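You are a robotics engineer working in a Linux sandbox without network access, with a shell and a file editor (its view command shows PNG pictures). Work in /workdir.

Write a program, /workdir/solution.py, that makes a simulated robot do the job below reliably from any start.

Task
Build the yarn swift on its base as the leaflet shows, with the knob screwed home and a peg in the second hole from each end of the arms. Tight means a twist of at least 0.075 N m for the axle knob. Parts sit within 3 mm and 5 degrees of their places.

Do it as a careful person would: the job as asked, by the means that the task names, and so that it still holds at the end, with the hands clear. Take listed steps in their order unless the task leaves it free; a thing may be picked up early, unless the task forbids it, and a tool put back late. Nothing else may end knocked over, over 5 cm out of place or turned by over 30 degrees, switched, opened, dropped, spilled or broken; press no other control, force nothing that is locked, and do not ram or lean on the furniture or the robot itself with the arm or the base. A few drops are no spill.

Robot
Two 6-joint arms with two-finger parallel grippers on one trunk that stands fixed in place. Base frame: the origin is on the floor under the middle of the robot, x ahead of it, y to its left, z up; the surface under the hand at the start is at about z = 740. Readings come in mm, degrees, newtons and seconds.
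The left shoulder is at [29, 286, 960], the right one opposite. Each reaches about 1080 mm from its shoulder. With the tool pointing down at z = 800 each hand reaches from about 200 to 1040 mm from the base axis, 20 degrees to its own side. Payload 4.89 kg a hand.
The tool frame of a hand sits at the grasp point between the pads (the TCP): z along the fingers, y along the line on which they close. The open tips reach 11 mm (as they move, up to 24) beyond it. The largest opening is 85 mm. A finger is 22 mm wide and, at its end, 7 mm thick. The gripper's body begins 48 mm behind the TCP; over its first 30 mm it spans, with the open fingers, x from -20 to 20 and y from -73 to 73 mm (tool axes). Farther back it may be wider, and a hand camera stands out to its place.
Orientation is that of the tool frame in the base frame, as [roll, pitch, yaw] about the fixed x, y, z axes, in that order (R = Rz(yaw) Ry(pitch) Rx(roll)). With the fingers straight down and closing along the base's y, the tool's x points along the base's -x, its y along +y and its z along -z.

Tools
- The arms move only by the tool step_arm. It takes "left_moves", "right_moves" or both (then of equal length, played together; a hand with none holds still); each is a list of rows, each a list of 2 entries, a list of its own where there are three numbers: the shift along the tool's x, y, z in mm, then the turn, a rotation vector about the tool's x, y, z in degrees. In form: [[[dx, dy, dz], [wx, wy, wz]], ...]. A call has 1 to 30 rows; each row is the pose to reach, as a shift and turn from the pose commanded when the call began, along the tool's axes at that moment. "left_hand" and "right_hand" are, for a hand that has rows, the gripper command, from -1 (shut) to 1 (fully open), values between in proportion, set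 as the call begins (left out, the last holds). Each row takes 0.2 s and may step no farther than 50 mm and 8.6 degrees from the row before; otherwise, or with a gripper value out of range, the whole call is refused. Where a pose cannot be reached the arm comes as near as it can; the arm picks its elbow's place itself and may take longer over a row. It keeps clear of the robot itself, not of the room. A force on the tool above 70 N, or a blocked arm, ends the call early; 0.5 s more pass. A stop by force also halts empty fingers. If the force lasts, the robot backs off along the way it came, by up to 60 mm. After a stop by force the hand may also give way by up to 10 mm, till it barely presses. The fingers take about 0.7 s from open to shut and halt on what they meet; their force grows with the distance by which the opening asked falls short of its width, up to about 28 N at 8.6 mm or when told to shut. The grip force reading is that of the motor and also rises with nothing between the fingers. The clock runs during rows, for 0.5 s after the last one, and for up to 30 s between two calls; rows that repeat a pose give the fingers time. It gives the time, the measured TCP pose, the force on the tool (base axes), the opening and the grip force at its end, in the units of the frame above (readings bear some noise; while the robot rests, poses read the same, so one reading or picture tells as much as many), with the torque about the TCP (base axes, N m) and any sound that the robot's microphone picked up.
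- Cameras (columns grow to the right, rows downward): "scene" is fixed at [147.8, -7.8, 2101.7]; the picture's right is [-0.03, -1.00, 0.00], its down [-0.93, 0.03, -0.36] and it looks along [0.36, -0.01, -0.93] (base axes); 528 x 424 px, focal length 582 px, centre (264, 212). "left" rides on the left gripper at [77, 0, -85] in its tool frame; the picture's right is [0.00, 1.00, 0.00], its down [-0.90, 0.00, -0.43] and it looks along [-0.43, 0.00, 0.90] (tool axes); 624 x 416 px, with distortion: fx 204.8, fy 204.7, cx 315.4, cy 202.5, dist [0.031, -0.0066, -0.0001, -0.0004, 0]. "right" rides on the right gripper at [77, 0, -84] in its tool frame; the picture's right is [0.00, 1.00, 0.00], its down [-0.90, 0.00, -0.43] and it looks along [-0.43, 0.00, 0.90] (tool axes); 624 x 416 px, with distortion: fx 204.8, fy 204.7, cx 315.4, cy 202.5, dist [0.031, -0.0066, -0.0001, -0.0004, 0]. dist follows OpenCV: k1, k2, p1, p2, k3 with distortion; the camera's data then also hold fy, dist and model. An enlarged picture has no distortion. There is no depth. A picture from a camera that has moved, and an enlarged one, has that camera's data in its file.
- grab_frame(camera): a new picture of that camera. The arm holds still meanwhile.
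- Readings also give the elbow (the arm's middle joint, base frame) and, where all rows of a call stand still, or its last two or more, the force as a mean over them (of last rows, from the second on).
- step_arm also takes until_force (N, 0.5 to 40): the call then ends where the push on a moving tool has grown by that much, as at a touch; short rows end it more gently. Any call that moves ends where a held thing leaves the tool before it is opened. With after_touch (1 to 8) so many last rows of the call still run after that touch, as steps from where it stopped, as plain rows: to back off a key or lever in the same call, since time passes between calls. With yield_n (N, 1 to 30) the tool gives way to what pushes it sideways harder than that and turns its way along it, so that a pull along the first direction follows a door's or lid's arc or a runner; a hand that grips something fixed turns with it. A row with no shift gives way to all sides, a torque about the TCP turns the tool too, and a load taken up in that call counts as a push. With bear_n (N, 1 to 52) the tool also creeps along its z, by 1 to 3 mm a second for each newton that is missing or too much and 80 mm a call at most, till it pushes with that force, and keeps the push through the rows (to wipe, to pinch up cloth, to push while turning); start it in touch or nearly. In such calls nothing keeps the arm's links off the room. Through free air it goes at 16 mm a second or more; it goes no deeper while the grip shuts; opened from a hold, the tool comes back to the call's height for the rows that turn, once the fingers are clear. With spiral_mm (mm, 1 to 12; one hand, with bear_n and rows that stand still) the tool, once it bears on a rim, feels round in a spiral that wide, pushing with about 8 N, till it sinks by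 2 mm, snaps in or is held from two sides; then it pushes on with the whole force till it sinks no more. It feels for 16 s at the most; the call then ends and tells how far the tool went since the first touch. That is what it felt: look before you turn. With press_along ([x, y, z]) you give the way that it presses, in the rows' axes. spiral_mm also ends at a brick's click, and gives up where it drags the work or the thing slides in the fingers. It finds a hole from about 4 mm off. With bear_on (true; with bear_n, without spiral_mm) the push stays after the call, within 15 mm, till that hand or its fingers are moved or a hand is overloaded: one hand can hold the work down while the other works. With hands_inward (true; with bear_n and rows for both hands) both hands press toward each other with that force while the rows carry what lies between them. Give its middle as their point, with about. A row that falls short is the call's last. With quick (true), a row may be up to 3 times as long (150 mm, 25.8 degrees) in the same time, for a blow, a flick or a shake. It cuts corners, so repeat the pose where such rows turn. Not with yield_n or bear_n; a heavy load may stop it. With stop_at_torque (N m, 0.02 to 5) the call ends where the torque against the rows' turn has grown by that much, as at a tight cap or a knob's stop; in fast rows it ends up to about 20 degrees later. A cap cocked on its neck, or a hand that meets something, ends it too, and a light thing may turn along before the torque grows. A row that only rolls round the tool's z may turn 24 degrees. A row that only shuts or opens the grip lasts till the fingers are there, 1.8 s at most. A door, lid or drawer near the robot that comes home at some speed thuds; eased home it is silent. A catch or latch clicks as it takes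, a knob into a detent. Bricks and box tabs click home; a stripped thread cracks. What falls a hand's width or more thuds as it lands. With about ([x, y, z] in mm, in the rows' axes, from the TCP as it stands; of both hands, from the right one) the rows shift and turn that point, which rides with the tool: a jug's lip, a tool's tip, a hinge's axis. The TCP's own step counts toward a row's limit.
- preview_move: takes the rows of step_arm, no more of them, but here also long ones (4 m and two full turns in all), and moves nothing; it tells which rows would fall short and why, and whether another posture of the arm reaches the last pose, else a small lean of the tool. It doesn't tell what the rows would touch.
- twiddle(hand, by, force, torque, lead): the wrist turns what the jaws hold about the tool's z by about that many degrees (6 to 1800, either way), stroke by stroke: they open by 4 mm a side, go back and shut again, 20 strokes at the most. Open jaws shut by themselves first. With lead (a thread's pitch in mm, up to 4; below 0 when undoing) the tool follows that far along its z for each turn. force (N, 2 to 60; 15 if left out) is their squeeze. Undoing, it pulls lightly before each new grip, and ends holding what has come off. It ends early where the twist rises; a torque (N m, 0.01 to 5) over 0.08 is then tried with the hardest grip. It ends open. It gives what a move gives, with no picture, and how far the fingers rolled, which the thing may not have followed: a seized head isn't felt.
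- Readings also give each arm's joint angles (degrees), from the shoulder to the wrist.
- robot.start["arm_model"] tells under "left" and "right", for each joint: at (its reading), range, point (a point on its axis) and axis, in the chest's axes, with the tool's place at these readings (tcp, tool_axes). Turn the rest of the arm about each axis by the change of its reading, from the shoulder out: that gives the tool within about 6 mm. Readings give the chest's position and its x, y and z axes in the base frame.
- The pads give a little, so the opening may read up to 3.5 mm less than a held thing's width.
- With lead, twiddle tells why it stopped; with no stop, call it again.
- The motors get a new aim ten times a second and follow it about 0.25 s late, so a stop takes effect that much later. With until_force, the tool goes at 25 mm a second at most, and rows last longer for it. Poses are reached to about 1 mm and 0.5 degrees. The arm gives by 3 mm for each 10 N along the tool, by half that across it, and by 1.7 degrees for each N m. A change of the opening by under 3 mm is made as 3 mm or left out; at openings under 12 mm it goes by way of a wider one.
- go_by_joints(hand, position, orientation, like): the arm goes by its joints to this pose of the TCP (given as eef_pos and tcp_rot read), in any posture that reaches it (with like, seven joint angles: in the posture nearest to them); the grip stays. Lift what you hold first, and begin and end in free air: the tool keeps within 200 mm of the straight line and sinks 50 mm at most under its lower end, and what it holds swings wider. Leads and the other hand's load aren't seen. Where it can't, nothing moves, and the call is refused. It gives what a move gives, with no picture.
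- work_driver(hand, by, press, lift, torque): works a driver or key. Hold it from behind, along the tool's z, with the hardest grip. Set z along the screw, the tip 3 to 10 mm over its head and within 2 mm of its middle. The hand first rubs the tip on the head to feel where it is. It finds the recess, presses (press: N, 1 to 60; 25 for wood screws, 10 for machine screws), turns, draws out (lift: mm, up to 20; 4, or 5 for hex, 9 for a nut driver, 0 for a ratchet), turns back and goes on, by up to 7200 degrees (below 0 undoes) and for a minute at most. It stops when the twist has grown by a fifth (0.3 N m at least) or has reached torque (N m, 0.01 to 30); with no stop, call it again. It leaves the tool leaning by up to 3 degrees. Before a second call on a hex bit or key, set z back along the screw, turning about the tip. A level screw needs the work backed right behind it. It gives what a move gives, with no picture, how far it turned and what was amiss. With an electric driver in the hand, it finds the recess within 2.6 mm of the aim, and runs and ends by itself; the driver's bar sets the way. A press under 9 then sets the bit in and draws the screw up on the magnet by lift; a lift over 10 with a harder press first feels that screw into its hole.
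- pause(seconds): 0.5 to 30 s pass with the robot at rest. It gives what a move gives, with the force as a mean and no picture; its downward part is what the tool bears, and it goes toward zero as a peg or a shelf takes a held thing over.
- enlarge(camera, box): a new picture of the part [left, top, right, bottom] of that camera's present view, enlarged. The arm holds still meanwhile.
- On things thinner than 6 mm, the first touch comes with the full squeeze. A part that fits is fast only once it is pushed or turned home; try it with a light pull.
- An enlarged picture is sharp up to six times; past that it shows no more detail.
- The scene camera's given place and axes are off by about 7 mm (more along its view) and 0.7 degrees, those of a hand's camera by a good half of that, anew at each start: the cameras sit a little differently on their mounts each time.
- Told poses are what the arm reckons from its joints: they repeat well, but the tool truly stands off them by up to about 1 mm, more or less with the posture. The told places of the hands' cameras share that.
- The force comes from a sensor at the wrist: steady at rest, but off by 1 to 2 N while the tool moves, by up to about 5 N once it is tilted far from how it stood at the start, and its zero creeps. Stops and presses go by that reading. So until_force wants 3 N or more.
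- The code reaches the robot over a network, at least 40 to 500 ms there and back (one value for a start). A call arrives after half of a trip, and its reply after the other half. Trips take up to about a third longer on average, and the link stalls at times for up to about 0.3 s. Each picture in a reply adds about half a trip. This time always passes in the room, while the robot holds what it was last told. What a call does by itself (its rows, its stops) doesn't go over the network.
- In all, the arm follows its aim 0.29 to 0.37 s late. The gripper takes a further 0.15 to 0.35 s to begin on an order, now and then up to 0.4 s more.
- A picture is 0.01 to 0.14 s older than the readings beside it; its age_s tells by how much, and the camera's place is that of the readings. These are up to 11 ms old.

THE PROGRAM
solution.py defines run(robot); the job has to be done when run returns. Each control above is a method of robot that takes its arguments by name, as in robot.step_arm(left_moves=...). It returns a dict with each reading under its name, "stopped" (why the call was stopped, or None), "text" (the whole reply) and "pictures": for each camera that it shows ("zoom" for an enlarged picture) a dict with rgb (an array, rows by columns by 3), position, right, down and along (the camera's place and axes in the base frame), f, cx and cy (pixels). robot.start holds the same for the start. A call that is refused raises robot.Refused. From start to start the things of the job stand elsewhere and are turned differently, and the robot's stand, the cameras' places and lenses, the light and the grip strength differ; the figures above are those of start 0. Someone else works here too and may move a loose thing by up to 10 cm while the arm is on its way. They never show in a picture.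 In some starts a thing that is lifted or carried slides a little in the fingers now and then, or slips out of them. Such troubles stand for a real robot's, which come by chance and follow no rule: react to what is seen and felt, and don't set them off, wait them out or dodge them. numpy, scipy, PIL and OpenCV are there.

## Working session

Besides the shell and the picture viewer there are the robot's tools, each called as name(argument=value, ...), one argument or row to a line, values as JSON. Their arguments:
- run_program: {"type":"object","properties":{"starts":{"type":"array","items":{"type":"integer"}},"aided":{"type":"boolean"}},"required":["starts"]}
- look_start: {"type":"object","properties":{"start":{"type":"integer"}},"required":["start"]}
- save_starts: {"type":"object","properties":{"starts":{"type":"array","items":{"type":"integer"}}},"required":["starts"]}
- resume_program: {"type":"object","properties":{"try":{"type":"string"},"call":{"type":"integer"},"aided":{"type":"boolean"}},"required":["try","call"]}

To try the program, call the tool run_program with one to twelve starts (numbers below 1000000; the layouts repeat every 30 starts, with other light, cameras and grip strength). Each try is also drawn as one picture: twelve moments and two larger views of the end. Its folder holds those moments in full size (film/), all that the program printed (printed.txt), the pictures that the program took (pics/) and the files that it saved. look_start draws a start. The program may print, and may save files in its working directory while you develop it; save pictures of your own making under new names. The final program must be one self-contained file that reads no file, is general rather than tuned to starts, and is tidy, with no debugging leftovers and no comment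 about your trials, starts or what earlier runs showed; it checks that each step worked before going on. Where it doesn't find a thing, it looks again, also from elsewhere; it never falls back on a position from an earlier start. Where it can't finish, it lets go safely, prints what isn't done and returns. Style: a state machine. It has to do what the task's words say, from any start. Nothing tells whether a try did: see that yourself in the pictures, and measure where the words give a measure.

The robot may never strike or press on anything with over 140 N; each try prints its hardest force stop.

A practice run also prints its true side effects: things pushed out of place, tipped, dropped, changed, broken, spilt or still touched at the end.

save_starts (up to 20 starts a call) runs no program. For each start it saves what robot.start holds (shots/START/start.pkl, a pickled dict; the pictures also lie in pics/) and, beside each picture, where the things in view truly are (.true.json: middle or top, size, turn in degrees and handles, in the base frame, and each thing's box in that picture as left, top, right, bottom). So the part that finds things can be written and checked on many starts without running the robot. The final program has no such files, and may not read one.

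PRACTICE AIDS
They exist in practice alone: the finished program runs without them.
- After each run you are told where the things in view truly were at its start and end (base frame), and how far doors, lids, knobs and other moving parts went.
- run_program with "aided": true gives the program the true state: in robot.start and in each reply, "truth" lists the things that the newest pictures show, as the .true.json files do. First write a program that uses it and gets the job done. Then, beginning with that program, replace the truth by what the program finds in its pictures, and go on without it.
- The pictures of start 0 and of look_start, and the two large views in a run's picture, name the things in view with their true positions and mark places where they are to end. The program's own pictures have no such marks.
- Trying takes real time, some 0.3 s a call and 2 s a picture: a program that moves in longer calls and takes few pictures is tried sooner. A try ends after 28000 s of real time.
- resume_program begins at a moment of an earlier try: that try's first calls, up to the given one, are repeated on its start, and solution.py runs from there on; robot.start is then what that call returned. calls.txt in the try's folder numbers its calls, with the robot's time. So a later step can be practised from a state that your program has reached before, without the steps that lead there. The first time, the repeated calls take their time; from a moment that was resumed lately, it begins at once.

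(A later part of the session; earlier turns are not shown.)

run_program(
  starts=[181,183,184,186,187,189,190,192,193,195,196,198],
  aided=true,
)

```text
start 181: the program ran to its end; ended at 1416 s after 500 calls; force stops 0; side effects: none; picture: runs/029_start181/film.png
truly, at the start (base frame, mm): cross foot middle [676.0, 167.0, 760.0], turned -171.0 degrees; swift hub middle [535.0, -371.0, 765.0], turned -154.0 degrees; swift arm middle [652.0, 225.0, 758.0], turned 5.0 degrees; swift arm middle [646.0, 288.0, 758.0], turned 5.0 degrees; skein peg middle [723.0, -273.0, 807.0], turned -75.0 degrees; yarn rest middle [593.0, -339.0, 755.0], turned -75.0 degrees; skein peg middle [735.0, -317.0, 807.0], turned -75.0 degrees; yarn rest middle [606.0, -445.0, 755.0], turned -89.0 degrees; skein peg middle [748.0, -361.0, 807.0], turned -75.0 degrees; yarn rest middle [641.0, -303.0, 755.0], turned -153.0 degrees; skein peg middle [760.0, -406.0, 807.0], turned -75.0 degrees; yarn rest middle [684.0, -378.0, 755.0], turned 21.0 degrees; axle knob middle [546.0, -440.0, 758.0], turned -75.0 degrees; arm board middle [652.0, 220.0, 746.0], turned -85.0 degrees; fittings board middle [631.0, -370.0, 754.0], turned -75.0 degrees; swift base middle [652.0, -50.0, 786.0], turned -90.0 degrees
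truly, at the end (base frame, mm): cross foot middle [652.0, -50.0, 752.0], turned -180.0 degrees; swift hub middle [652.0, -50.0, 781.0], turned -111.0 degrees; swift arm middle [640.0, -3.0, 780.0], turned -26.0 degrees; swift arm middle [651.0, -50.0, 809.0], turned -45.0 degrees; skein peg middle [723.0, -273.0, 807.0], turned -75.0 degrees; yarn rest middle [593.0, -339.0, 755.0], turned -75.0 degrees; skein peg middle [735.0, -317.0, 807.0], turned -75.0 degrees; yarn rest middle [606.0, -445.0, 755.0], turned -89.0 degrees; skein peg middle [748.0, -361.0, 807.0], turned -75.0 degrees; yarn rest middle [641.0, -303.0, 755.0], turned -153.0 degrees; skein peg middle [760.0, -406.0, 807.0], turned -75.0 degrees; yarn rest middle [684.0, -378.0, 755.0], turned 21.0 degrees; axle knob middle [546.0, -440.0, 758.0], turned -75.0 degrees; fittings board middle [631.0, -370.0, 754.0], turned -75.0 degrees
Not done: upper arm, knob, peg 1, peg 2, peg 3, peg 4, yarn rest 1, yarn rest 2, yarn rest 3, yarn rest 4

start 183: the program ran to its end; ended at 1232 s after 540 calls; force stops 0; side effects: none; picture: runs/029_start183/film.png
truly, at the start (base frame, mm): cross foot middle [643.0, 202.0, 761.0], turned -18.0 degrees; swift hub middle [481.0, -328.0, 765.0], turned -83.0 degrees; swift arm middle [659.0, 319.0, 758.0], turned 1.0 degrees; swift arm middle [658.0, 382.0, 758.0], turned 1.0 degrees; skein peg middle [723.0, -292.0, 807.0], turned -93.0 degrees; yarn rest middle [567.0, -340.0, 755.0], turned -108.0 degrees; skein peg middle [720.0, -338.0, 807.0], turned -93.0 degrees; yarn rest middle [576.0, -417.0, 755.0], turned 85.0 degrees; skein peg middle [718.0, -384.0, 807.0], turned -93.0 degrees; yarn rest middle [659.0, -278.0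, 755.0], turned 132.0 degrees; skein peg middle [715.0, -430.0, 807.0], turned -93.0 degrees; yarn rest middle [645.0, -357.0, 755.0], turned -99.0 degrees; axle knob middle [475.0, -465.0, 752.0], turned -19.0 degrees; fittings board middle [604.0, -355.0, 754.0], turned -93.0 degrees; arm board middle [659.0, 314.0, 746.0], turned -89.0 degrees; swift base middle [652.0, -50.0, 786.0], turned -90.0 degrees
truly, at the end (base frame, mm): cross foot middle [652.0, -49.0, 752.0], turned 0.0 degrees; swift hub middle [652.0, -50.0, 781.0], turned -54.0 degrees; swift arm middle [652.0, -50.0, 809.0], turned -46.0 degrees; swift arm middle [652.0, -49.0, 809.0], turned 45.0 degrees; skein peg middle [561.0, 43.0, 858.0], turned -57.0 degrees; yarn rest middle [745.0, 42.0, 826.0], turned -173.0 degrees; skein peg middle [743.0, -142.0, 858.0], turned -76.0 degrees; yarn rest middle [744.0, -142.0, 826.0], turned 59.0 degrees; skein peg middle [560.0, -141.0, 858.0], turned 168.0 degrees; yarn rest middle [560.0, -140.0, 826.0], turned -98.0 degrees; skein peg middle [745.0, 42.0, 858.0], turned -55.0 degrees; yarn rest middle [561.0, 43.0, 826.0], turned -147.0 degrees; axle knob middle [652.0, -50.0, 830.0], turned 84.0 degrees; fittings board middle [604.0, -355.0, 754.0], turned -93.0 degrees; arm board middle [659.0, 314.0, 746.0], turned -89.0 degrees
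The yarn swift is built.

start 184: the program ran to its end; ended at 1698 s after 754 calls; force stops 0; side effects: none; picture: runs/029_start184/film.png
truly, at the start (base frame, mm): cross foot middle [677.0, 375.0, 760.0], turned 1.0 degrees; swift hub middle [596.0, -133.0, 765.0], turned -94.0 degrees; swift arm middle [716.0, 443.0, 758.0], turned 1.0 degrees; swift arm middle [715.0, 506.0, 758.0], turned 1.0 degrees; skein peg middle [812.0, -131.0, 807.0], turned -94.0 degrees; yarn rest middle [669.0, -121.0, 755.0], turned 84.0 degrees; skein peg middle [809.0, -177.0, 807.0], turned -94.0 degrees; yarn rest middle [649.0, -210.0, 755.0], turned 10.0 degrees; skein peg middle [805.0, -222.0, 807.0], turned -94.0 degrees; yarn rest middle [735.0, -154.0, 755.0], turned -94.0 degrees; skein peg middle [802.0, -268.0, 807.0], turned -94.0 degrees; yarn rest middle [728.0, -273.0, 755.0], turned -153.0 degrees; axle knob middle [576.0, -271.0, 758.0], turned -64.0 degrees; arm board middle [716.0, 438.0, 746.0], turned -89.0 degrees; fittings board middle [692.0, -191.0, 754.0], turned -94.0 degrees; swift base middle [702.0, 100.0, 786.0], turned -90.0 degrees
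truly, at the end (base frame, mm): cross foot middle [703.0, 100.0, 752.0], turned 0.0 degrees; swift hub middle [703.0, 100.0, 781.0], turned -96.0 degrees; swift arm middle [702.0, 100.0, 809.0], turned -45.0 degrees; swift arm middle [702.0, 101.0, 809.0], turned -135.0 degrees; skein peg middle [611.0, 8.0, 858.0], turned -127.0 degrees; yarn rest middle [794.0, 192.0, 826.0], turned 80.0 degrees; skein peg middle [611.0, 193.0, 858.0], turned 146.0 degrees; yarn rest middle [794.0, 9.0, 826.0], turned -29.0 degrees; skein peg middle [794.0, 193.0, 858.0], turned -101.0 degrees; yarn rest middle [610.0, 194.0, 826.0], turned -138.0 degrees; skein peg middle [794.0, 9.0, 858.0], turned -102.0 degrees; yarn rest middle [611.0, 8.0, 826.0], turned -137.0 degrees; axle knob middle [703.0, 100.0, 830.0], turned -40.0 degrees; arm board middle [716.0, 438.0, 746.0], turned -89.0 degrees
last look: the swift is not seen as it was built
yarn rest 2: the part is no longer in its place
The yarn swift is built.

start 186: the program ran to its end; ended at 2150 s after 981 calls; force stops 0; side effects: none; picture: runs/029_start186/film.png
truly, at the start (base frame, mm): cross foot middle [607.0, 198.0, 760.0], turned -8.0 degrees; swift hub middle [497.0, -372.0, 765.0], turned -108.0 degrees; swift arm middle [655.0, 259.0, 758.0], turned -8.0 degrees; swift arm middle [663.0, 322.0, 758.0], turned -8.0 degrees; skein peg middle [724.0, -331.0, 807.0], turned -85.0 degrees; yarn rest middle [574.0, -400.0, 755.0], turned 14.0 degrees; skein peg middle [729.0, -377.0, 807.0], turned -85.0 degrees; yarn rest middle [502.0, -453.0, 755.0], turned 24.0 degrees; skein peg middle [733.0, -423.0, 807.0], turned -85.0 degrees; yarn rest middle [652.0, -367.0, 755.0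], turned -85.0 degrees; skein peg middle [737.0, -469.0, 807.0], turned -85.0 degrees; yarn rest middle [660.0, -447.0, 755.0], turned -85.0 degrees; axle knob middle [623.0, -527.0, 752.0], turned -64.0 degrees; fittings board middle [616.0, -411.0, 754.0], turned -85.0 degrees; arm board middle [654.0, 255.0, 746.0], turned -98.0 degrees; swift base middle [652.0, -100.0, 786.0], turned -90.0 degrees
truly, at the end (base frame, mm): 
knob: the knob does not get tight
knob: the part catches 4 mm over its seat
knob: the part catches 6 mm over its seat
knob: the part catches 5 mm over its seat
knob: the part catches 5 mm over its seat
knob: the part catches 5 mm over its seat
knob: the part catches 5 mm over its seat
knob: the part catches 5 mm over its seat
knob: the part catches 3 mm over its seat
knob: the part catches 4 mm over its seat
knob: the part catches 5 mm over its seat
knob: the part catches 4 mm over its seat
knob: the part catches 5 mm over its seat
knob: the part catches 5 mm over its seat
knob: the knob does not get tight
Not done: knob, peg 1, peg 2, peg 3, peg 4, yarn rest 1, yarn rest 2, yarn rest 3, yarn rest 4

start 187: the program ran to its end; ended at 1275 s after 547 calls; force stops 0; side effects: none; picture: runs/029_start187/film.png
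truly, at the start (base frame, mm): cross foot middle [590.0, 182.0, 762.0], turned 168.0 degrees; swift hub middle [506.0, -360.0, 765.0], turned 97.0 degrees; swift arm middle [655.0, 295.0, 758.0], turned 0.0 degrees; swift arm middle [654.0, 358.0, 758.0], turned 0.0 degrees; skein peg middle [720.0, -289.0, 807.0], turned -85.0 degrees; yarn rest middle [580.0, -329.0, 755.0], turned -85.0 degrees; skein peg middle [724.0, -335.0, 807.0], turned -85.0 degrees; yarn rest middle [586.0, -409.0, 755.0], turned -85.0 degrees; skein peg middle [727.0, -381.0, 807.0], turned -85.0 degrees; yarn rest middle [648.0, -324.0, 755.0], turned -85.0 degrees; skein peg middle [731.0, -427.0, 807.0], turned -85.0 degrees; yarn rest middle [654.0, -404.0, 755.0], turned -85.0 degrees; axle knob middle [484.0, -440.0, 758.0], turned 34.0 degrees; fittings board middle [611.0, -367.0, 754.0], turned -85.0 degrees; arm board middle [655.0, 290.0, 746.0], turned -90.0 degrees; swift base middle [652.0, -50.0, 786.0], turned -90.0 degrees
truly, at the end (base frame, mm): cross foot middle [652.0, -49.0, 752.0], turned -180.0 degrees; swift hub middle [652.0, -49.0, 781.0], turned 125.0 degrees; swift arm middle [652.0, -49.0, 809.0], turned -46.0 degrees; swift arm middle [652.0, -49.0, 809.0], turned 44.0 degrees; skein peg middle [561.0, 44.0, 858.0], turned -39.0 degrees; yarn rest middle [743.0, -141.0, 826.0], turned -131.0 degrees; skein peg middle [559.0, -140.0, 858.0], turned 39.0 degrees; yarn rest middle [745.0, 42.0, 826.0], turned -138.0 degrees; skein peg middle [745.0, 43.0, 858.0], turned -56.0 degrees; yarn rest middle [559.0, -140.0, 826.0], turned -50.0 degrees; skein peg middle [743.0, -142.0, 858.0], turned -57.0 degrees; yarn rest middle [561.0, 43.0, 826.0],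 turned -102.0 degrees; axle knob middle [652.0, -49.0, 830.0], turned 86.0 degrees; fittings board middle [611.0, -367.0, 754.0], turned -85.0 degrees
The yarn swift is built.

start 189: the program ran to its end; ended at 1094 s after 490 calls; force stops 0; side effects: none; picture: runs/029_start189/film.png
truly, at the start (base frame, mm): cross foot middle [628.0, 333.0, 760.0], turned 2.0 degrees; swift hub middle [508.0, -262.0, 765.0], turned 76.0 degrees; swift arm middle [666.0, 401.0, 758.0], turned 2.0 degrees; swift arm middle [664.0, 464.0, 758.0], turned 2.0 degrees; skein peg middle [720.0, -202.0, 807.0], turned -88.0 degrees; yarn rest middle [578.0, -237.0, 755.0], turned -88.0 degrees; skein peg middle [722.0, -248.0, 807.0], turned -88.0 degrees; yarn rest middle [562.0, -347.0, 755.0], turned -96.0 degrees; skein peg middle [724.0, -294.0, 807.0], turned -88.0 degrees; yarn rest middle [648.0, -210.0, 755.0], turned -8.0 degrees; skein peg middle [726.0, -340.0, 807.0], turned -88.0 degrees; yarn rest middle [642.0, -337.0, 755.0], turned 31.0 degrees; axle knob middle [486.0, -333.0, 758.0], turned 132.0 degrees; fittings board middle [608.0, -276.0, 754.0], turned -88.0 degrees; swift base middle [652.0, 50.0, 786.0], turned -90.0 degrees; arm board middle [666.0, 396.0, 746.0], turned -88.0 degrees
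truly, at the end (base frame, mm): cross foot middle [652.0, 50.0, 752.0], turned 0.0 degrees; swift hub middle [652.0, 50.0, 781.0], turned 113.0 degrees; swift arm middle [652.0, 50.0, 809.0], turned -46.0 degrees; swift arm middle [652.0, 50.0, 809.0], turned 44.0 degrees; skein peg middle [560.0, -41.0, 858.0], turned -82.0 degrees; yarn rest middle [743.0, -42.0, 826.0], turned -165.0 degrees; skein peg middle [561.0, 143.0, 858.0], turned -57.0 degrees; yarn rest middle [745.0, 141.0, 826.0], turned -128.0 degrees; skein peg middle [743.0, -42.0, 858.0], turned -58.0 degrees; yarn rest middle [560.0, -41.0, 826.0], turned 119.0 degrees; skein peg middle [745.0, 141.0, 858.0], turned -58.0 degrees; yarn rest middle [561.0, 144.0, 826.0], turned -31.0 degrees; axle knob middle [652.0, 50.0, 830.0], turned 169.0 degrees; arm board middle [666.0, 396.0, 746.0], turned -88.0 degrees
The yarn swift is built.

start 190: the program ran to its end; ended at 1742 s after 704 calls; force stops 0; side effects: none; picture: runs/029_start190/film.png
truly, at the start (base frame, mm): cross foot middle [743.0, 212.0, 760.0], turned -1.0 degrees; swift hub middle [672.0, -253.0, 765.0], turned -93.0 degrees; swift arm middle [785.0, 279.0, 758.0], turned -1.0 degrees; swift arm middle [786.0, 342.0, 758.0], turned -1.0 degrees; skein peg middle [888.0, -247.0, 807.0], turned -93.0 degrees; yarn rest middle [743.0, -267.0, 755.0], turned -93.0 degrees; skein peg middle [885.0, -293.0, 807.0], turned -93.0 degrees; yarn rest middle [738.0, -347.0, 755.0], turned -93.0 degrees; skein peg middle [882.0, -339.0, 807.0], turned -93.0 degrees; yarn rest middle [824.0, -250.0, 755.0], turned -171.0 degrees; skein peg middle [879.0, -385.0, 807.0], turned -93.0 degrees; yarn rest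 middle [797.0, -370.0, 755.0], turned -80.0 degrees; axle knob middle [677.0, -381.0, 758.0], turned -82.0 degrees; fittings board middle [769.0, -309.0, 754.0], turned -93.0 degrees; swift base middle [802.0, 0.0, 786.0], turned -90.0 degrees; arm board middle [784.0, 274.0, 746.0], turned -91.0 degrees
truly, at the end (base frame, mm): cross foot middle [803.0, 0.0, 752.0], turned 0.0 degrees; swift hub middle [803.0, 1.0, 782.0], turned -76.0 degrees; swift arm middle [803.0, 1.0, 809.0], turned 4.0 degrees; swift arm middle [803.0, 1.0, 809.0], turned 93.0 degrees; skein peg middle [673.0, -7.0, 858.0], turned -8.0 degrees; yarn rest middle [743.0, -267.0, 755.0], turned -94.0 degrees; skein peg middle [763.0, 78.0, 747.0], turned 14.0 degrees; yarn rest middle [738.0, -347.0, 755.0], turned -94.0 degrees; skein peg middle [933.0, 10.0, 858.0], turned -7.0 degrees; yarn rest middle [824.0, -250.0, 755.0], turned -171.0 degrees; skein peg middle [798.0, 131.0, 857.0], turned -9.0 degrees; yarn rest middle [797.0, -370.0, 755.0], turned -80.0 degrees; axle knob middle [803.0, 1.0, 830.0], turned -49.0 degrees
Not done: peg 4, yarn rest 1, yarn rest 2, yarn rest 3, yarn rest 4

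start 192: the program ran to its end; ended at 1401 s after 659 calls; force stops 0; side effects: none; picture: runs/029_start192/film.png
truly, at the start (base frame, mm): cross foot middle [695.0, 187.0, 760.0], turned 5.0 degrees; swift hub middle [563.0, -343.0, 765.0], turned -94.0 degrees; swift arm middle [729.0, 257.0, 758.0], turned 5.0 degrees; swift arm middle [723.0, 320.0, 758.0], turned 5.0 degrees; skein peg middle [778.0, -340.0, 807.0], turned -94.0 degrees; yarn rest middle [643.0, -377.0, 755.0], turned -80.0 degrees; skein peg middle [775.0, -386.0, 807.0], turned -94.0 degrees; yarn rest middle [578.0, -409.0, 755.0], turned -9.0 degrees; skein peg middle [771.0, -432.0, 807.0], turned -94.0 degrees; yarn rest middle [711.0, -369.0, 755.0], turned -161.0 degrees; skein peg middle [768.0, -478.0, 807.0], turned -94.0 degrees; yarn rest middle [698.0, -476.0, 755.0], turned 170.0 degrees; axle knob middle [570.0, -466.0, 758.0], turned 48.0 degrees; fittings board middle [658.0, -400.0, 754.0], turned -94.0 degrees; arm board middle [729.0, 252.0, 746.0], turned -85.0 degrees; swift base middle [702.0, -100.0, 786.0], turned -90.0 degrees
truly, at the end (base frame, mm): cross foot middle [702.0, -100.0, 752.0], turned 0.0 degrees; swift hub middle [702.0, -99.0, 781.0], turned -52.0 degrees; swift arm middle [702.0, -100.0, 809.0], turned -47.0 degrees; swift arm middle [702.0, -100.0, 809.0], turned 44.0 degrees; skein peg middle [609.0, -190.0, 858.0], turned -79.0 degrees; yarn rest middle [791.0, -195.0, 826.0], turned -143.0 degrees; skein peg middle [613.0, -5.0, 858.0], turned -35.0 degrees; yarn rest middle [795.0, -10.0, 826.0], turned -68.0 degrees; skein peg middle [791.0, -195.0, 858.0], turned -80.0 degrees; yarn rest middle [609.0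, -190.0, 826.0], turned -117.0 degrees; skein peg middle [795.0, -10.0, 858.0], turned -80.0 degrees; yarn rest middle [612.0, -6.0, 826.0], turned -154.0 degrees; axle knob middle [702.0, -100.0, 830.0], turned 164.0 degrees; fittings board middle [658.0, -400.0, 754.0], turned -94.0 degrees
cross foot: the left hand was stopped: stopped in row 5 (left hand): the held thing left the tool; the commanded pose is now the measured one
yarn rest 1: the fingers shut to 0 mm on a part of 38 mm
The yarn swift is built.

start 193: the program ran to its end; ended at 1544 s after 635 calls; force stops 0; side effects: none; picture: runs/029_start193/film.png
truly, at the start (base frame, mm): cross foot middle [780.0, 333.0, 762.0], turned -6.0 degrees; swift hub middle [664.0, -234.0, 765.0], turned 79.0 degrees; swift arm middle [805.0, 438.0, 758.0], turned 5.0 degrees; swift arm middle [799.0, 500.0, 758.0], turned 5.0 degrees; skein peg middle [878.0, -144.0, 807.0], turned -86.0 degrees; yarn rest middle [707.0, -160.0, 755.0], turned -172.0 degrees; skein peg middle [881.0, -190.0, 807.0], turned -86.0 degrees; yarn rest middle [742.0, -262.0, 755.0], turned -86.0 degrees; skein peg middle [884.0, -236.0, 807.0], turned -86.0 degrees; yarn rest middle [805.0, -178.0, 755.0], turned -86.0 degrees; skein peg middle [887.0, -282.0, 807.0], turned -86.0 degrees; yarn rest middle [807.0, -246.0, 755.0], turned 85.0 degrees; axle knob middle [658.0, -309.0, 758.0], turned -176.0 degrees; arm board middle [805.0, 433.0, 746.0], turned -85.0 degrees; fittings board middle [768.0, -221.0, 754.0], turned -86.0 degrees; swift base middle [802.0, 100.0, 786.0], turned -90.0 degrees
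truly, at the end (base frame, mm): cross foot middle [803.0, 102.0, 752.0], turned -13.0 degrees; swift hub middle [802.0, 102.0, 782.0], turned 89.0 degrees; swift arm middle [803.0, 101.0, 809.0], turned -58.0 degrees; swift arm middle [803.0, 101.0, 809.0], turned 33.0 degrees; skein peg middle [912.0, 172.0, 858.0], turned -24.0 degrees; yarn rest middle [912.0, 173.0, 826.0], turned -151.0 degrees; skein peg middle [694.0, 30.0, 858.0], turned -48.0 degrees; yarn rest middle [734.0, 210.0, 826.0], turned -6.0 degrees; skein peg middle [871.0, -9.0, 858.0], turned -24.0 degrees; yarn rest middle [694.0, 31.0, 826.0], turned -108.0 degrees; skein peg middle [734.0, 210.0, 858.0], turned -24.0 degrees; yarn rest middle [871.0, -9.0, 826.0], turned 83.0 degrees; axle knob middle [803.0, 101.0, 830.0], turned -149.0 degrees
The yarn swift is built.

start 195: the program ran to its end; ended at 2420 s after 1007 calls; force stops 0; side effects: none; picture: runs/029_start195/film.png
truly, at the start (base frame, mm): cross foot middle [751.0, 362.0, 760.0], turned -7.0 degrees; swift hub middle [665.0, -195.0, 765.0], turned -105.0 degrees; swift arm middle [799.0, 423.0, 758.0], turned -7.0 degrees; swift arm middle [807.0, 486.0, 758.0], turned -7.0 degrees; skein peg middle [897.0, -151.0, 807.0], turned -90.0 degrees; yarn rest middle [754.0, -180.0, 755.0], turned -90.0 degrees; skein peg middle [897.0, -197.0, 807.0], turned -90.0 degrees; yarn rest middle [754.0, -260.0, 755.0], turned -90.0 degrees; skein peg middle [897.0, -243.0, 807.0], turned -90.0 degrees; yarn rest middle [822.0, -180.0, 755.0], turned -90.0 degrees; skein peg middle [897.0, -289.0, 807.0], turned -90.0 degrees; yarn rest middle [822.0, -260.0, 755.0], turned -90.0 degrees; axle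 knob middle [702.0, -303.0, 758.0], turned 18.0 degrees; arm board middle [799.0, 419.0, 746.0], turned -97.0 degrees; swift base middle [802.0, 100.0, 786.0], turned -90.0 degrees
truly, at the end (base frame, mm): cross foot middle [805.0, 111.0, 752.0], turned -5.0 degrees; swift hub middle [805.0, 110.0, 781.0], turned -86.0 degrees; swift arm middle [805.0, 111.0, 809.0], turned -14.0 degrees; swift arm middle [805.0, 111.0, 809.0], turned 76.0 degrees; skein peg middle [856.0, 145.0, 785.0], turned 35.0 degrees; yarn rest middle [736.0, 201.0, 747.0], turned 121.0 degrees; skein peg middle [749.0, 21.0, 747.0], turned 152.0 degrees; yarn rest middle [874.0, -11.0, 747.0], turned -14.0 degrees; skein peg middle [931.0, 80.0, 858.0], turned -45.0 degrees; yarn rest middle [822.0, -180.0, 755.0], turned -90.0 degrees; skein peg middle [774.0, -16.0, 858.0], turned 42.0 degrees; yarn rest middle [822.0, -261.0, 755.0], turned -90.0 degrees; axle knob middle [805.0, 111.0, 830.0], turned -17.0 degrees
peg 4: the swift is not seen as it was built
peg 4: the swift is not seen as it was built
peg 4: the swift is not seen as it was built
peg 4: the swift is not seen as it was built
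peg 4: the swift is not seen as it was built
peg 4: the swift is not seen as it was built
peg 4: the swift is not seen as it was built
peg 4: the swift is not seen as it was built
peg 4: the swift is not seen as it was built
peg 4: the swift is not seen as it was built
peg 4: the swift is not seen as it was built
peg 4: the swift is not seen as it was built
peg 4: the swift is not seen as it was built
peg 4: the swift is not seen as it was built
peg 4: the swift is not seen as it was built
peg 4: the swift is not seen as it was built
peg 4: the swift is not seen as it was built
peg 4: the swift is not seen as it was built
yarn rest 1: the swift is not seen as it was built
yarn rest 1: the swift is not seen as it was built
yarn rest 1: the swift is not seen as it was built
yarn rest 1: the swift is not seen as it was built
yarn rest 1: the swift is not seen as it was built
yarn rest 1: the swift is not seen as it was built
yarn rest 1: the swift is not seen as it was built
Not done: yarn rest 1, yarn rest 2, yarn rest 3, yarn rest 4

start 196: the program ran to its end; ended at 1463 s after 664 calls; force stops 0; side effects: none; picture: runs/029_start196/film.png
truly, at the start (base frame, mm): cross foot middle [772.0, 226.0, 762.0], turned -161.0 degrees; swift hub middle [621.0, -264.0, 765.0], turned -90.0 degrees; swift arm middle [747.0, 321.0, 758.0], turned 3.0 degrees; swift arm middle [744.0, 384.0, 758.0], turned 3.0 degrees; skein peg middle [836.0, -247.0, 807.0], turned -90.0 degrees; yarn rest middle [688.0, -254.0, 755.0], turned 88.0 degrees; skein peg middle [836.0, -293.0, 807.0], turned -90.0 degrees; yarn rest middle [693.0, -355.0, 755.0], turned -90.0 degrees; skein peg middle [836.0, -339.0, 807.0], turned -90.0 degrees; yarn rest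 middle [759.0, -247.0, 755.0], turned 10.0 degrees; skein peg middle [835.0, -385.0, 807.0], turned -90.0 degrees; yarn rest middle [764.0, -377.0, 755.0], turned -15.0 degrees; axle knob middle [621.0, -359.0, 758.0], turned -90.0 degrees; fittings board middle [721.0, -315.0, 754.0], turned -90.0 degrees; arm board middle [748.0, 316.0, 746.0], turned -87.0 degrees; swift base middle [752.0, 0.0, 786.0], turned -90.0 degrees
truly, at the end (base frame, mm): cross foot middle [752.0, 0.0, 752.0], turned 180.0 degrees; swift hub middle [752.0, 0.0, 781.0], turned -79.0 degrees; swift arm middle [752.0, 0.0, 809.0], turned -45.0 degrees; swift arm middle [752.0, 0.0, 809.0], turned 45.0 degrees; skein peg middle [660.0, 92.0, 858.0], turned -172.0 degrees; yarn rest middle [844.0, 92.0, 826.0], turned 58.0 degrees; skein peg middle [844.0, -92.0, 858.0], turned -55.0 degrees; yarn rest middle [659.0, -92.0, 826.0], turned 134.0 degrees; skein peg middle [844.0, 92.0, 858.0], turned -36.0 degrees; yarn rest middle [660.0, 92.0, 826.0], turned -5.0 degrees; skein peg middle [660.0, -92.0, 858.0], turned -147.0 degrees; yarn rest middle [844.0, -92.0, 826.0], turned -40.0 degrees; axle knob middle [752.0, 0.0, 830.0], turned -116.0 degrees
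peg 3: the right hand was stopped: stopped in row 5 (right hand): the held thing left the tool; the commanded pose is now the measured one
The yarn swift is built.

start 198: the program ran to its end; ended at 811 s after 351 calls; force stops 0; side effects: none; picture: runs/029_start198/film.png
truly, at the start (base frame, mm): cross foot middle [652.0, 290.0, 760.0], turned -2.0 degrees; swift hub middle [582.0, -338.0, 765.0], turned -90.0 degrees; swift arm middle [694.0, 356.0, 758.0], turned -2.0 degrees; swift arm middle [696.0, 419.0, 758.0], turned -2.0 degrees; skein peg middle [798.0, -247.0, 807.0], turned -90.0 degrees; yarn rest middle [604.0, -279.0, 755.0], turned 89.0 degrees; skein peg middle [798.0, -293.0, 807.0], turned -90.0 degrees; yarn rest middle [655.0, -357.0, 755.0], turned -90.0 degrees; skein peg middle [798.0, -339.0, 807.0], turned -90.0 degrees; yarn rest middle [723.0, -276.0, 755.0], turned -90.0 degrees; skein peg middle [798.0, -385.0, 807.0], turned -90.0 degrees; yarn rest middle [723.0, -356.0, 755.0], turned -90.0 degrees; axle knob middle [591.0, -434.0, 752.0], turned 37.0 degrees; swift base middle [702.0, 0.0, 786.0], turned -90.0 degrees; arm board middle [694.0, 351.0, 746.0], turned -92.0 degrees; fittings board middle [683.0, -317.0, 754.0], turned -90.0 degrees
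truly, at the end (base frame, mm): cross foot middle [702.0, 0.0, 752.0], turned 0.0 degrees; swift hub middle [702.0, 0.0, 781.0], turned -93.0 degrees; swift arm middle [701.0, 0.0, 809.0], turned -47.0 degrees; swift arm middle [702.0, 0.0, 809.0], turned 44.0 degrees; skein peg middle [798.0, -247.0, 807.0], turned -90.0 degrees; yarn rest middle [604.0, -279.0, 755.0], turned 89.0 degrees; skein peg middle [798.0, -293.0, 807.0], turned -90.0 degrees; yarn rest middle [655.0, -357.0, 755.0], turned -90.0 degrees; skein peg middle [798.0, -339.0, 807.0], turned -90.0 degrees; yarn rest middle [723.0, -276.0, 755.0], turned -90.0 degrees; skein peg middle [798.0, -385.0, 807.0], turned -90.0 degrees; yarn rest middle [723.0, -356.0, 755.0], turned -90.0 degrees; axle knob middle [642.0, -4.0, 774.0], turned -167.0 degrees
knob: the knob does not get tight
knob: there is no free way for the hand
knob: there is no free way for the hand
knob: there is no free way for the hand
knob: there is no free way for the hand
knob: no hand gets at the part
knob: no hand gets at the part
knob: no hand gets at the part
knob: no hand gets at the part
Not done: knob, peg 1, peg 2, peg 3, peg 4, yarn rest 1, yarn rest 2, yarn rest 3, yarn rest 4
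```

```bash
cd /workdir; cp -r src /tmp/src_029; grep -n "BUG" runs/029_*/log.txt | head; grep -n "knob" runs/029_start198/log.txt | sed -n 2,3p | cut -c1-200; awk '/== knob choose/{f=1} f' runs/029_start198/log.txt | cut -c1-250 | head -70
```

```text
80:[163 304s] == knob choose left pic 53
81:[164 310s] == knob inspect right pic 53
[163 304s] == knob choose left pic 53
[164 310s] == knob inspect right pic 53
[168 315s]   refit knob True s0.79 n181 [0.79, 0.71, 0.61, 0.6, 0.79, 0.59, 0.6] [ 591.69 -435.14  753.12] y4.2 ax[  0.1 -16.9] d [ 0.53 -0.42  2.73] T[ 0.7 -1.1  1.1] y37.0 t18
[168 315s]   plan right knob [ 591.69 -435.14  753.12] y4.2 ax[  0.1 -16.9] grip 0
[168 315s] == knob grasp right pic 55
[170 321s]   refit knob True s0.79 n98  [ 591.91 -435.19  752.96] y4.1 ax[  0. -17.] d [ 0.22 -0.05 -0.16] T[ 0.9 -1.2  1. ] y37.0 t18
[171 324s]   . step_arm {'until_force': 7} [592.4, -440.5, 771.2] F [0.5, -0.3, 0.0] T [0.03, 0.06, 0.01] op 50.4  
[175 329s]   hold s0.82/0.83 [-0.34 -0.36 19.36] d [-0.06 -0.36  0.27] [-0.04  0.06  0.  ] alt [-0.62 -0.39  1.28] [-0.16  0.24  0.  ] T[ 0.9 -1.   0.4] y37.0 t18
[175 329s] == knob align right pic 57
[179 339s]   DROP knob [ 699.5 -100.9  873. ]
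[179 339s] PRINT knob: dropped
[179 339s] == knob recover right pic 57
[181 342s] == knob search right pic 57
[185 346s]   refit base True s0.71 n298 [0.14, 0.13, 0.7, 0.7, 0.68, 0.71, 0.29, 0.25, 0.27, 0.26] [703.18   1.07 751.63] y90.0 ax[-0. -0.] d [ 2.07 -0.13 -0.26] T[ 1.2  1.1 -0.4] y-90.0 t0
[185 346s]   refit base True s0.71 n296  [703.19   1.06 751.56] y90.0 ax[ 0. -0.] d [ 0.01 -0.01 -0.07] T[ 1.2  1.1 -0.4] y-90.0 t0
[185 346s]   refit arm True s0.68 n777 [0.68, 0.68, 0.68, 0.68, 0.21, 0.22, 0.19, 0.18, 0.15, 0.17] [702.69   0.39 809.21] y-135.8 ax[-0.1  0.4]v d [-0.68 -1.01  0.13] T[0.7 0.4 0.2] y-46.0 t0
[185 346s]   refit arm True s0.68 n777  [702.67   0.39 809.25] y-135.8 ax[-0.1  0.4]v d [-0.01  0.    0.04] T[0.7 0.4 0.2] y-46.0 t0
[185 346s]   refit arm True s0.69 n1021 [0.69, 0.69, 0.69, 0.69, 0.2, 0.21, 0.17, 0.2, 0.14, 0.16] [702.81   0.74 809.55] y134.0 ax[-0.2 -0.3] d [ 0.77 -0.51  0.46] T[0.8 0.7 0.5] y-46.0 t0
[185 346s]   refit arm True s0.69 n1020  [702.82   0.73 809.56] y134.1 ax[-0.2 -0.3] d [ 0.01 -0.01  0.01] T[0.8 0.7 0.6] y-46.0 t0
[189 355s]   suspects knob [ 667.53 -152.13  749.89] y-12.4 ax[37.   3.3]; [ 668.93 -152.07  747.17] y-5.9 ax[ 0. -0.]; [ 668.6  -153.74  754.35] y88.9 ax[-8.8 37.7] TRUTH [([668.0, -152.0, 750.0], -125.0, 180)]
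[193 365s]   refit knob False s0.50 n210 [0.47, 0.47, 0.5, 0.5, 0.47] [ 668.03 -152.68  746.15] y-9.8 ax[13.  -1.1] d [ 0.5  -0.54 -3.74] T[ 0.  -0.7 -3.8] y-125.0 t180
[197 369s]   refit knob False s0.52 n202 [0.5, 0.49, 0.47, 0.5, 0.51, 0.52, 0.5] [ 669.34 -151.76  748.9 ] y-13.0 ax[-14.5  -2.5] d [0.41 0.31 1.73] T[ 1.3  0.2 -1.1] y-125.0 t180
[201 373s]   refit knob False s0.50 n198 [0.49, 0.49, 0.5, 0.45, 0.45] [ 668.9  -153.14  747.99] y93.6 ax[ 4.9 38.2] d [ 0.3   0.6  -6.37] T[ 0.9 -1.1 -2. ] y-125.0 t180
[206 384s]   suspects knob [ 667.23 -151.97  745.96] y-1.2 ax[-0. -0.] TRUTH [([668.0, -152.0, 750.0], -125.0, 180)]
[210 394s]   refit knob False s0.47 n209 [0.41, 0.47, 0.4, 0.4, 0.42, 0.45] [ 666.75 -151.06  747.93] y-1.1 ax[-0.  0.] d [-0.48  0.91  1.97] T[-1.3  0.9 -2.1] y-125.0 t180
[214 398s]   suspects knob  TRUTH [([668.0, -152.0, 750.0], -125.0, 180)]
[219 414s]   suspects knob [ 669.27 -151.52  746.29] y6.8 ax[ 0. -0.]; [ 668.2  -152.97  749.97] y28.0 ax[29.7 16.9] TRUTH [([668.0, -152.0, 750.0], -125.0, 180)]
[223 424s]   refit knob True s0.54 n194 [0.52, 0.54, 0.46, 0.49, 0.54, 0.54, 0.48] [ 669.34 -151.38  745.52] y10.5 ax[0. 0.] d [ 0.07  0.14 -0.77] T[ 1.3  0.6 -4.5] y-125.0 t180
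[227 429s]   refit knob True s0.67 n210 [0.64, 0.67, 0.6, 0.63, 0.63, 0.59] [ 669.12 -152.43  746.87] y10.5 ax[ 0. -0.] d [-0.22 -1.05  1.35] T[ 1.1 -0.4 -3.1] y-125.0 t180
[227 429s] == knob choose right pic 79
[227 429s] == knob inspect right pic 79
[231 433s]   refit knob True s0.68 n212 [0.64, 0.68, 0.6, 0.59, 0.62, 0.67, 0.64] [ 669.16 -152.56  746.88] y10.6 ax[ 0. -0.] d [ 0.03 -0.13  0.01] T[ 1.2 -0.6 -3.1] y-125.0 t180
[231 433s]   plan right knob [ 669.16 -152.56  746.88] y10.6 ax[ 0. -0.] grip 0
[231 433s] == knob grasp right pic 81
[233 437s]   refit knob True s0.66 n99  [ 669.1  -152.51  746.83] y10.6 ax[-0. -0.] d [-0.06  0.06 -0.04] T[ 1.1 -0.5 -3.2] y-125.0 t180
[234 440s]   . step_arm {'until_force': 7} [668.7, -152.6, 766.1] F [0.2, -0.5, 0.6] T [0.05, 0.05, -0.01] op 50.4  
[238 445s]   hold s0.51/0.65 [-2.9  -0.33 22.49] d [-2.73 -0.33  3.12] [  0.12 -20.91   0.04] alt [-2.73 -0.33  3.12] [  0.12 -20.91   0.04] T[ 2.5  2.2 -6.4] y-125.0 t180
[238 445s] == knob align right pic 83
[242 452s]   refit base True s0.72 n248  [703.21   0.78 751.83] y90.0 ax[-0.1 -0.1] d [ 0.02 -0.28  0.26] T[ 1.2  0.8 -0.2] y-90.0 t0
[244 454s]   hold s0.62/0.72 [-2.68 -0.09 20.81] d [ 0.22  0.24 -1.69] [  0.07 -19.38   0.05] alt [ 0.22  0.24 -1.69] [  0.07 -19.38   0.05] T[ 1.1  0.4 -5.1] y164.0 t159
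[247 458s]   settle x3 goal [714.4    0.32 864.05] miss [-0.1  -1.02 -0.85] [-0.02 -4.73 -0.19] slack/roll [-0.04 17.22]
[247 458s] == knob insert right pic 86
[248 460s]   . step_arm {'until_force': 5} [715.7, -0.6, 856.4] F [1.4, -2.0, 1.5] T [0.16, -0.09, -0.15] op 31.2 stopped in row 4 (right hand): the force on the tool changed 
[248 460s] == knob screw right pic 86
[252 471s]   . step_arm {'until_force': 4} [702.7, 113.4, 789.6] F [0.0, -1.6, -1.8] T [-0.04, -0.09, 0.05] op 0.0 stopped in row 21 (left hand): the force on the tool changed 
[253 473s]   . step_arm {'bear_n': 12.0, 'bear_on': True, 'press_along': [0.5750052520432787, -0.0014279399093736211, 0.8181484713120599]} [702.7, 113.5, 789.4] F [-3.5, -1.7, 10.7] T [-0.16, -0.02, 0.05] op 0.0  
[254 495s]   . twiddle {'hand': 'right', 'by': 1080, 'force': 15, 'torque': 0.12, 'lead': np.float64(1.25)} [713.8, -1.4, 855.1] F [-0.6, -1.1, 0.1] T [0.08, -0.06, -0.09] op 0.0 the grip shut on nothing ['fingers rolled: 130.0', 'strokes: 2']
[255 497s]   . twiddle {'hand': 'right', 'by': 1080, 'force': 15, 'torque': 0.12, 'lead': np.float64(1.25)} [713.8, -1.4, 855.1] F [-0.4, -1.3, 0.1] T [0.11, -0.04, -0.11] op 0.0 the jaws are shut, and hold nothing ['fingers rolled: 0.0', 'strokes: 0
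[256 499s]   . twiddle {'hand': 'right', 'by': 1080, 'force': 15, 'torque': 0.12, 'lead': np.float64(1.25)} [713.8, -1.4, 855.1] F [-0.8, -1.3, 0.3] T [0.09, -0.09, -0.1] op 0.0 the jaws are shut, and hold nothing ['fingers rolled: 0.0', 'strokes: 0'
[257 502s]   . twiddle {'hand': 'right', 'by': 1080, 'force': 15, 'torque': 0.12, 'lead': np.float64(1.25)} [713.8, -1.4, 855.1] F [-0.7, -1.1, 0.3] T [0.09, -0.08, -0.1] op 0.0 the jaws are shut, and hold nothing ['fingers rolled: 0.0', 'strokes: 0'
[258 504s]   . twiddle {'hand': 'right', 'by': 1080, 'force': 15, 'torque': 0.12, 'lead': np.float64(1.25)} [713.8, -1.4, 855.1] F [-0.8, -0.9, -0.2] T [0.06, -0.05, -0.07] op 0.0 the jaws are shut, and hold nothing ['fingers rolled: 0.0', 'strokes: 
[258 504s] PRINT knob: the knob does not get tight
[258 504s] == knob recover right pic 86
[262 513s] == knob remeasure right pic 86
[262 513s] PRINT knob: there is no free way for the hand
[262 513s] == knob recover right pic 86
[264 516s] == knob remeasure right pic 86
[264 516s] PRINT knob: there is no free way for the hand
[264 516s] == knob recover right pic 86
[266 520s] == knob remeasure right pic 86
[266 520s] PRINT knob: there is no free way for the hand
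[266 520s] == knob recover right pic 86
[268 524s] == knob remeasure right pic 86
[268 524s] PRINT knob: there is no free way for the hand
[268 524s] == knob recover right pic 86
[270 527s] == knob remeasure right pic 86
[274 533s]   refit base True s0.73 n230 [0.73, 0.16, 0.21, 0.73, 0.51, 0.73, 0.17, 0.16, 0.13, 0.12] [702.29   0.89 752.04] y89.6 ax[ 0. -0.] d [-0.92  0.11  0.21] T[0.3 0.9 0. ] y-90.0 t0
[274 533s]   refit base True s0.73 n230  [702.31   0.89 751.98] y89.6 ax[ 0. -0.] d [ 0.03 -0.   -0.06] T[ 0.3  0.9 -0. ] y-90.0 t0
[274 533s]   refit arm True s0.67 n712 [0.67, 0.67, 0.67, 0.67, 0.17, 0.26, 0.14, 0.15, 0.11, 0.12] [702.29   0.58 809.81] y-135.9 ax[-0.   0.2]v d [ 0.5   0.35 -0.02] T[0.3 0.6 0.8] y-46.0 t0
[274 533s]   refit arm True s0.67 n712  [702.29   0.58 809.84] y-135.9 ax[-0.1  0.2]v d [-0.01  0.01  0.03] T[0.3 0.6 0.8] y-46.0 t0
```

```bash
cd /workdir; cat dev/vis.py dev/scene.py dev/replay.py dev/mont.py; python dev/mont.py runs/029_start198 "[79,80,81,82,83,85]" 3 0.8
```

```text
import sys,pickle,glob,time
sys.path.insert(0,'/workdir/dev')
from mont import mont
from PIL import Image
for f in sorted(glob.glob('/workdir/src/*.py')): exec(compile(open(f).read(),f,'exec'))
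np.set_printoptions(precision=2,suppress=True,linewidth=200)
def load(run,mounts=None,only=None):
    S=pickle.load(open(glob.glob('/workdir/runs/%s*/shots.pkl'%run)[0],'rb'))
    mounts=mounts or {'left':Pose(),'right':Pose()}
    V=[]
    for i,s in enumerate(S):
        if s['hand']=='scene' or (only is not None and i not in only): V.append(None);continue
        if 'jpg' in s: s['rgb']=cv2.imdecode(s['jpg'],1)
        v=View(s,Pose(*s['pose']),s.get('opening',85),Pose(*s['mount']) if 'mount' in s else mounts[s['hand']],np.array(s.get('cast',np.zeros(2))));v.tool=Pose(*s['pose']);v.s=s;v.tag=s['tag'];v.truth=s.get('truth');v.hand=s['hand']
        V.append(v)
    return V,mounts
def overlay(v,items,k=2,crop=None,others=()):
    im=cv2.resize(np.clip(v.rgb,0,255).astype(np.uint8),None,fx=k,fy=k,interpolation=cv2.INTER_CUBIC)
    allp=[]
    for shape,pose in items:
        s=EdgeSearch(v,shape,pose,1.5,others)
        if not len(s.points): continue
        g,w=s.misfit(pose,0.3)
        for p,ww in zip((s.pixels+0.5)*k-0.5,w):
            cv2.circle(im,(int(round(p[0]*16)),int(round(p[1]*16))),20,(0,255,0) if ww>0.4 else (255,0,0),-1,cv2.LINE_AA,4);allp.append(p)
    im=Image.fromarray(im)
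    if crop is not None:
        P,w,h=crop;c=(v.project(np.array(P,float))+0.5)*k
        im=im.crop((int(c[0]-w/2),int(c[1]-h/2),int(c[0]+w/2),int(c[1]+h/2)))
    return im
def ps(p): return '%s yaw %.2f ax %s'%(p.p,p.yaw,np.degrees(p.axis[:2]))
# exec after vis.py: world(layout) from truth, plan picture
import json
_N = {'cross foot':'foot','swift hub':'hub','swift arm':'arm','skein peg':'peg','yarn rest':'rest','axle knob':'knob','swift base':'base','arm board':'arm tray','fittings board':'fittings tray'}
def world(start):
    S=pickle.load(open('/workdir/shots/%d/start.pkl'%start,'rb')); T={}
    for f in glob.glob('/workdir/shots/%d/pics/*.true.json'%start):
        d=json.load(open(f))
        for t in (d if isinstance(d,list) else d['things']):
            if t['name'] in _N: T[t['name'],tuple(t['centre'])]=t
    W=World()
    for (n,c),t in T.items():
        k=_N[n]; p=np.array(c,float); yaw=t['yaw']
        if k=='base': p[2]=752
        if 'tray' in k: p[2]=748; yaw+=90
        if k=='knob': p[2]=758
        W.things.append(Thing(k,Pose(p,turn(Z,yaw))))
    class R: start=S
    return W,R,[Hand(R,'left'),Hand(R,'right')]
def draw(W,extra=(),c=(650,-200),name='/tmp/a.png',k=1.6):
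    im=np.full((900,900,3),255,np.uint8)
    for pts,col in [(t.skin[t.skin[:,2]>748.5] if 'tray' in t.kind else t.skin,(90,90,90)) for t in W.things]+[(e,(255,0,0)) for e in extra]:
        for p in pts: cv2.circle(im,(int(450-k*(p[1]-c[1])),int(450-k*(p[0]-c[0]))),1,col,-1)
    Image.fromarray(im).save(name)
# exec after vis.py + scene.py: a Job with the world model of a picture of a run
def job_at(run,pic,layout=None):
    S=pickle.load(open(glob.glob('/workdir/runs/%s/shots.pkl'%run)[0],'rb'))
    layout=int(run.split('start')[1])%30 if layout is None else layout
    class R: start=pickle.load(open('/workdir/shots/%d/start.pkl'%layout,'rb')); Refused=KeyError
    J=Job(R); W=J.world
    W.things=[Thing(k,Pose(p,Rm)) for k,p,Rm in S[pic]['world']]
    J.base=W.of_kind('base')[0]; W.table=J.base.pose.p[2]-12; J.surveyed=True
    ax=J.base.pose.p
    def near(kind,z,r): return [t for t in W.of_kind(kind) if abs(t.pose.p[2]-z)<5 and abs(norm((t.pose.p-ax)[:2])-r)<8]
    for st,(k,z) in enumerate([('foot',752),('hub',781),('arm',809),('arm',809),('knob',830)]):
        c=[t for t in near(k,z,0) if k!='arm' or (t.pose.axis[2]>0)==(st==2)]
        if c: J.built[st]=c[0]
    if 4 in J.built:
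        holes=[(J.built[n],x) for n in (2,3) for x in (-130,130)]; pegs=near('peg',858,130)
        full=[(h,p) for h in holes for p in pegs if norm((h[0].pose(h[1]*X)-p.pose.p)[:2])<8]
        J.holes=[h for h,p in full]+[h for h in holes if h not in [h for h,p in full]]
        for n,(h,p) in enumerate(full): J.built[5+n]=p
        for n,(h,p) in enumerate(full):
            for r in near('rest',826,130):
                if norm((r.pose.p-p.pose.p)[:2])<5: J.built[9+n]=r
    for t in W.things: t.inspected=True
    return J
import sys,pickle,glob
from PIL import Image,ImageDraw
def mont(ims,cols=3,out='/tmp/a.png',labels=None,scale=1.0):
    w=int(max(i.width for i in ims)*scale);h=int(max(i.height for i in ims)*scale)
    rows=(len(ims)+cols-1)//cols
    M=Image.new('RGB',(w*cols,h*rows))
    for k,i in enumerate(ims):
        i=i.resize((int(i.width*scale),int(i.height*scale)),Image.LANCZOS) if scale!=1 else i.copy()
        if labels: ImageDraw.Draw(i).text((4,4),str(labels[k]),fill=(255,255,0))
        M.paste(i,((k%cols)*w,(k//cols)*h))
    M.save(out)
if __name__=='__main__':
    S=pickle.load(open(sys.argv[1]+'/shots.pkl','rb'))
    import cv2
    for x in S:
        if 'jpg' in x: x['rgb']=cv2.imdecode(x['jpg'],1)
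    idx=eval(sys.argv[2]) if len(sys.argv)>2 else range(len(S))
    mont([Image.fromarray(S[i]['rgb']) for i in idx],int(sys.argv[3]) if len(sys.argv)>3 else 3,labels=['%d %s'%(i,S[i].get('tag','')) for i in idx],scale=float(sys.argv[4]) if len(sys.argv)>4 else 1)
```

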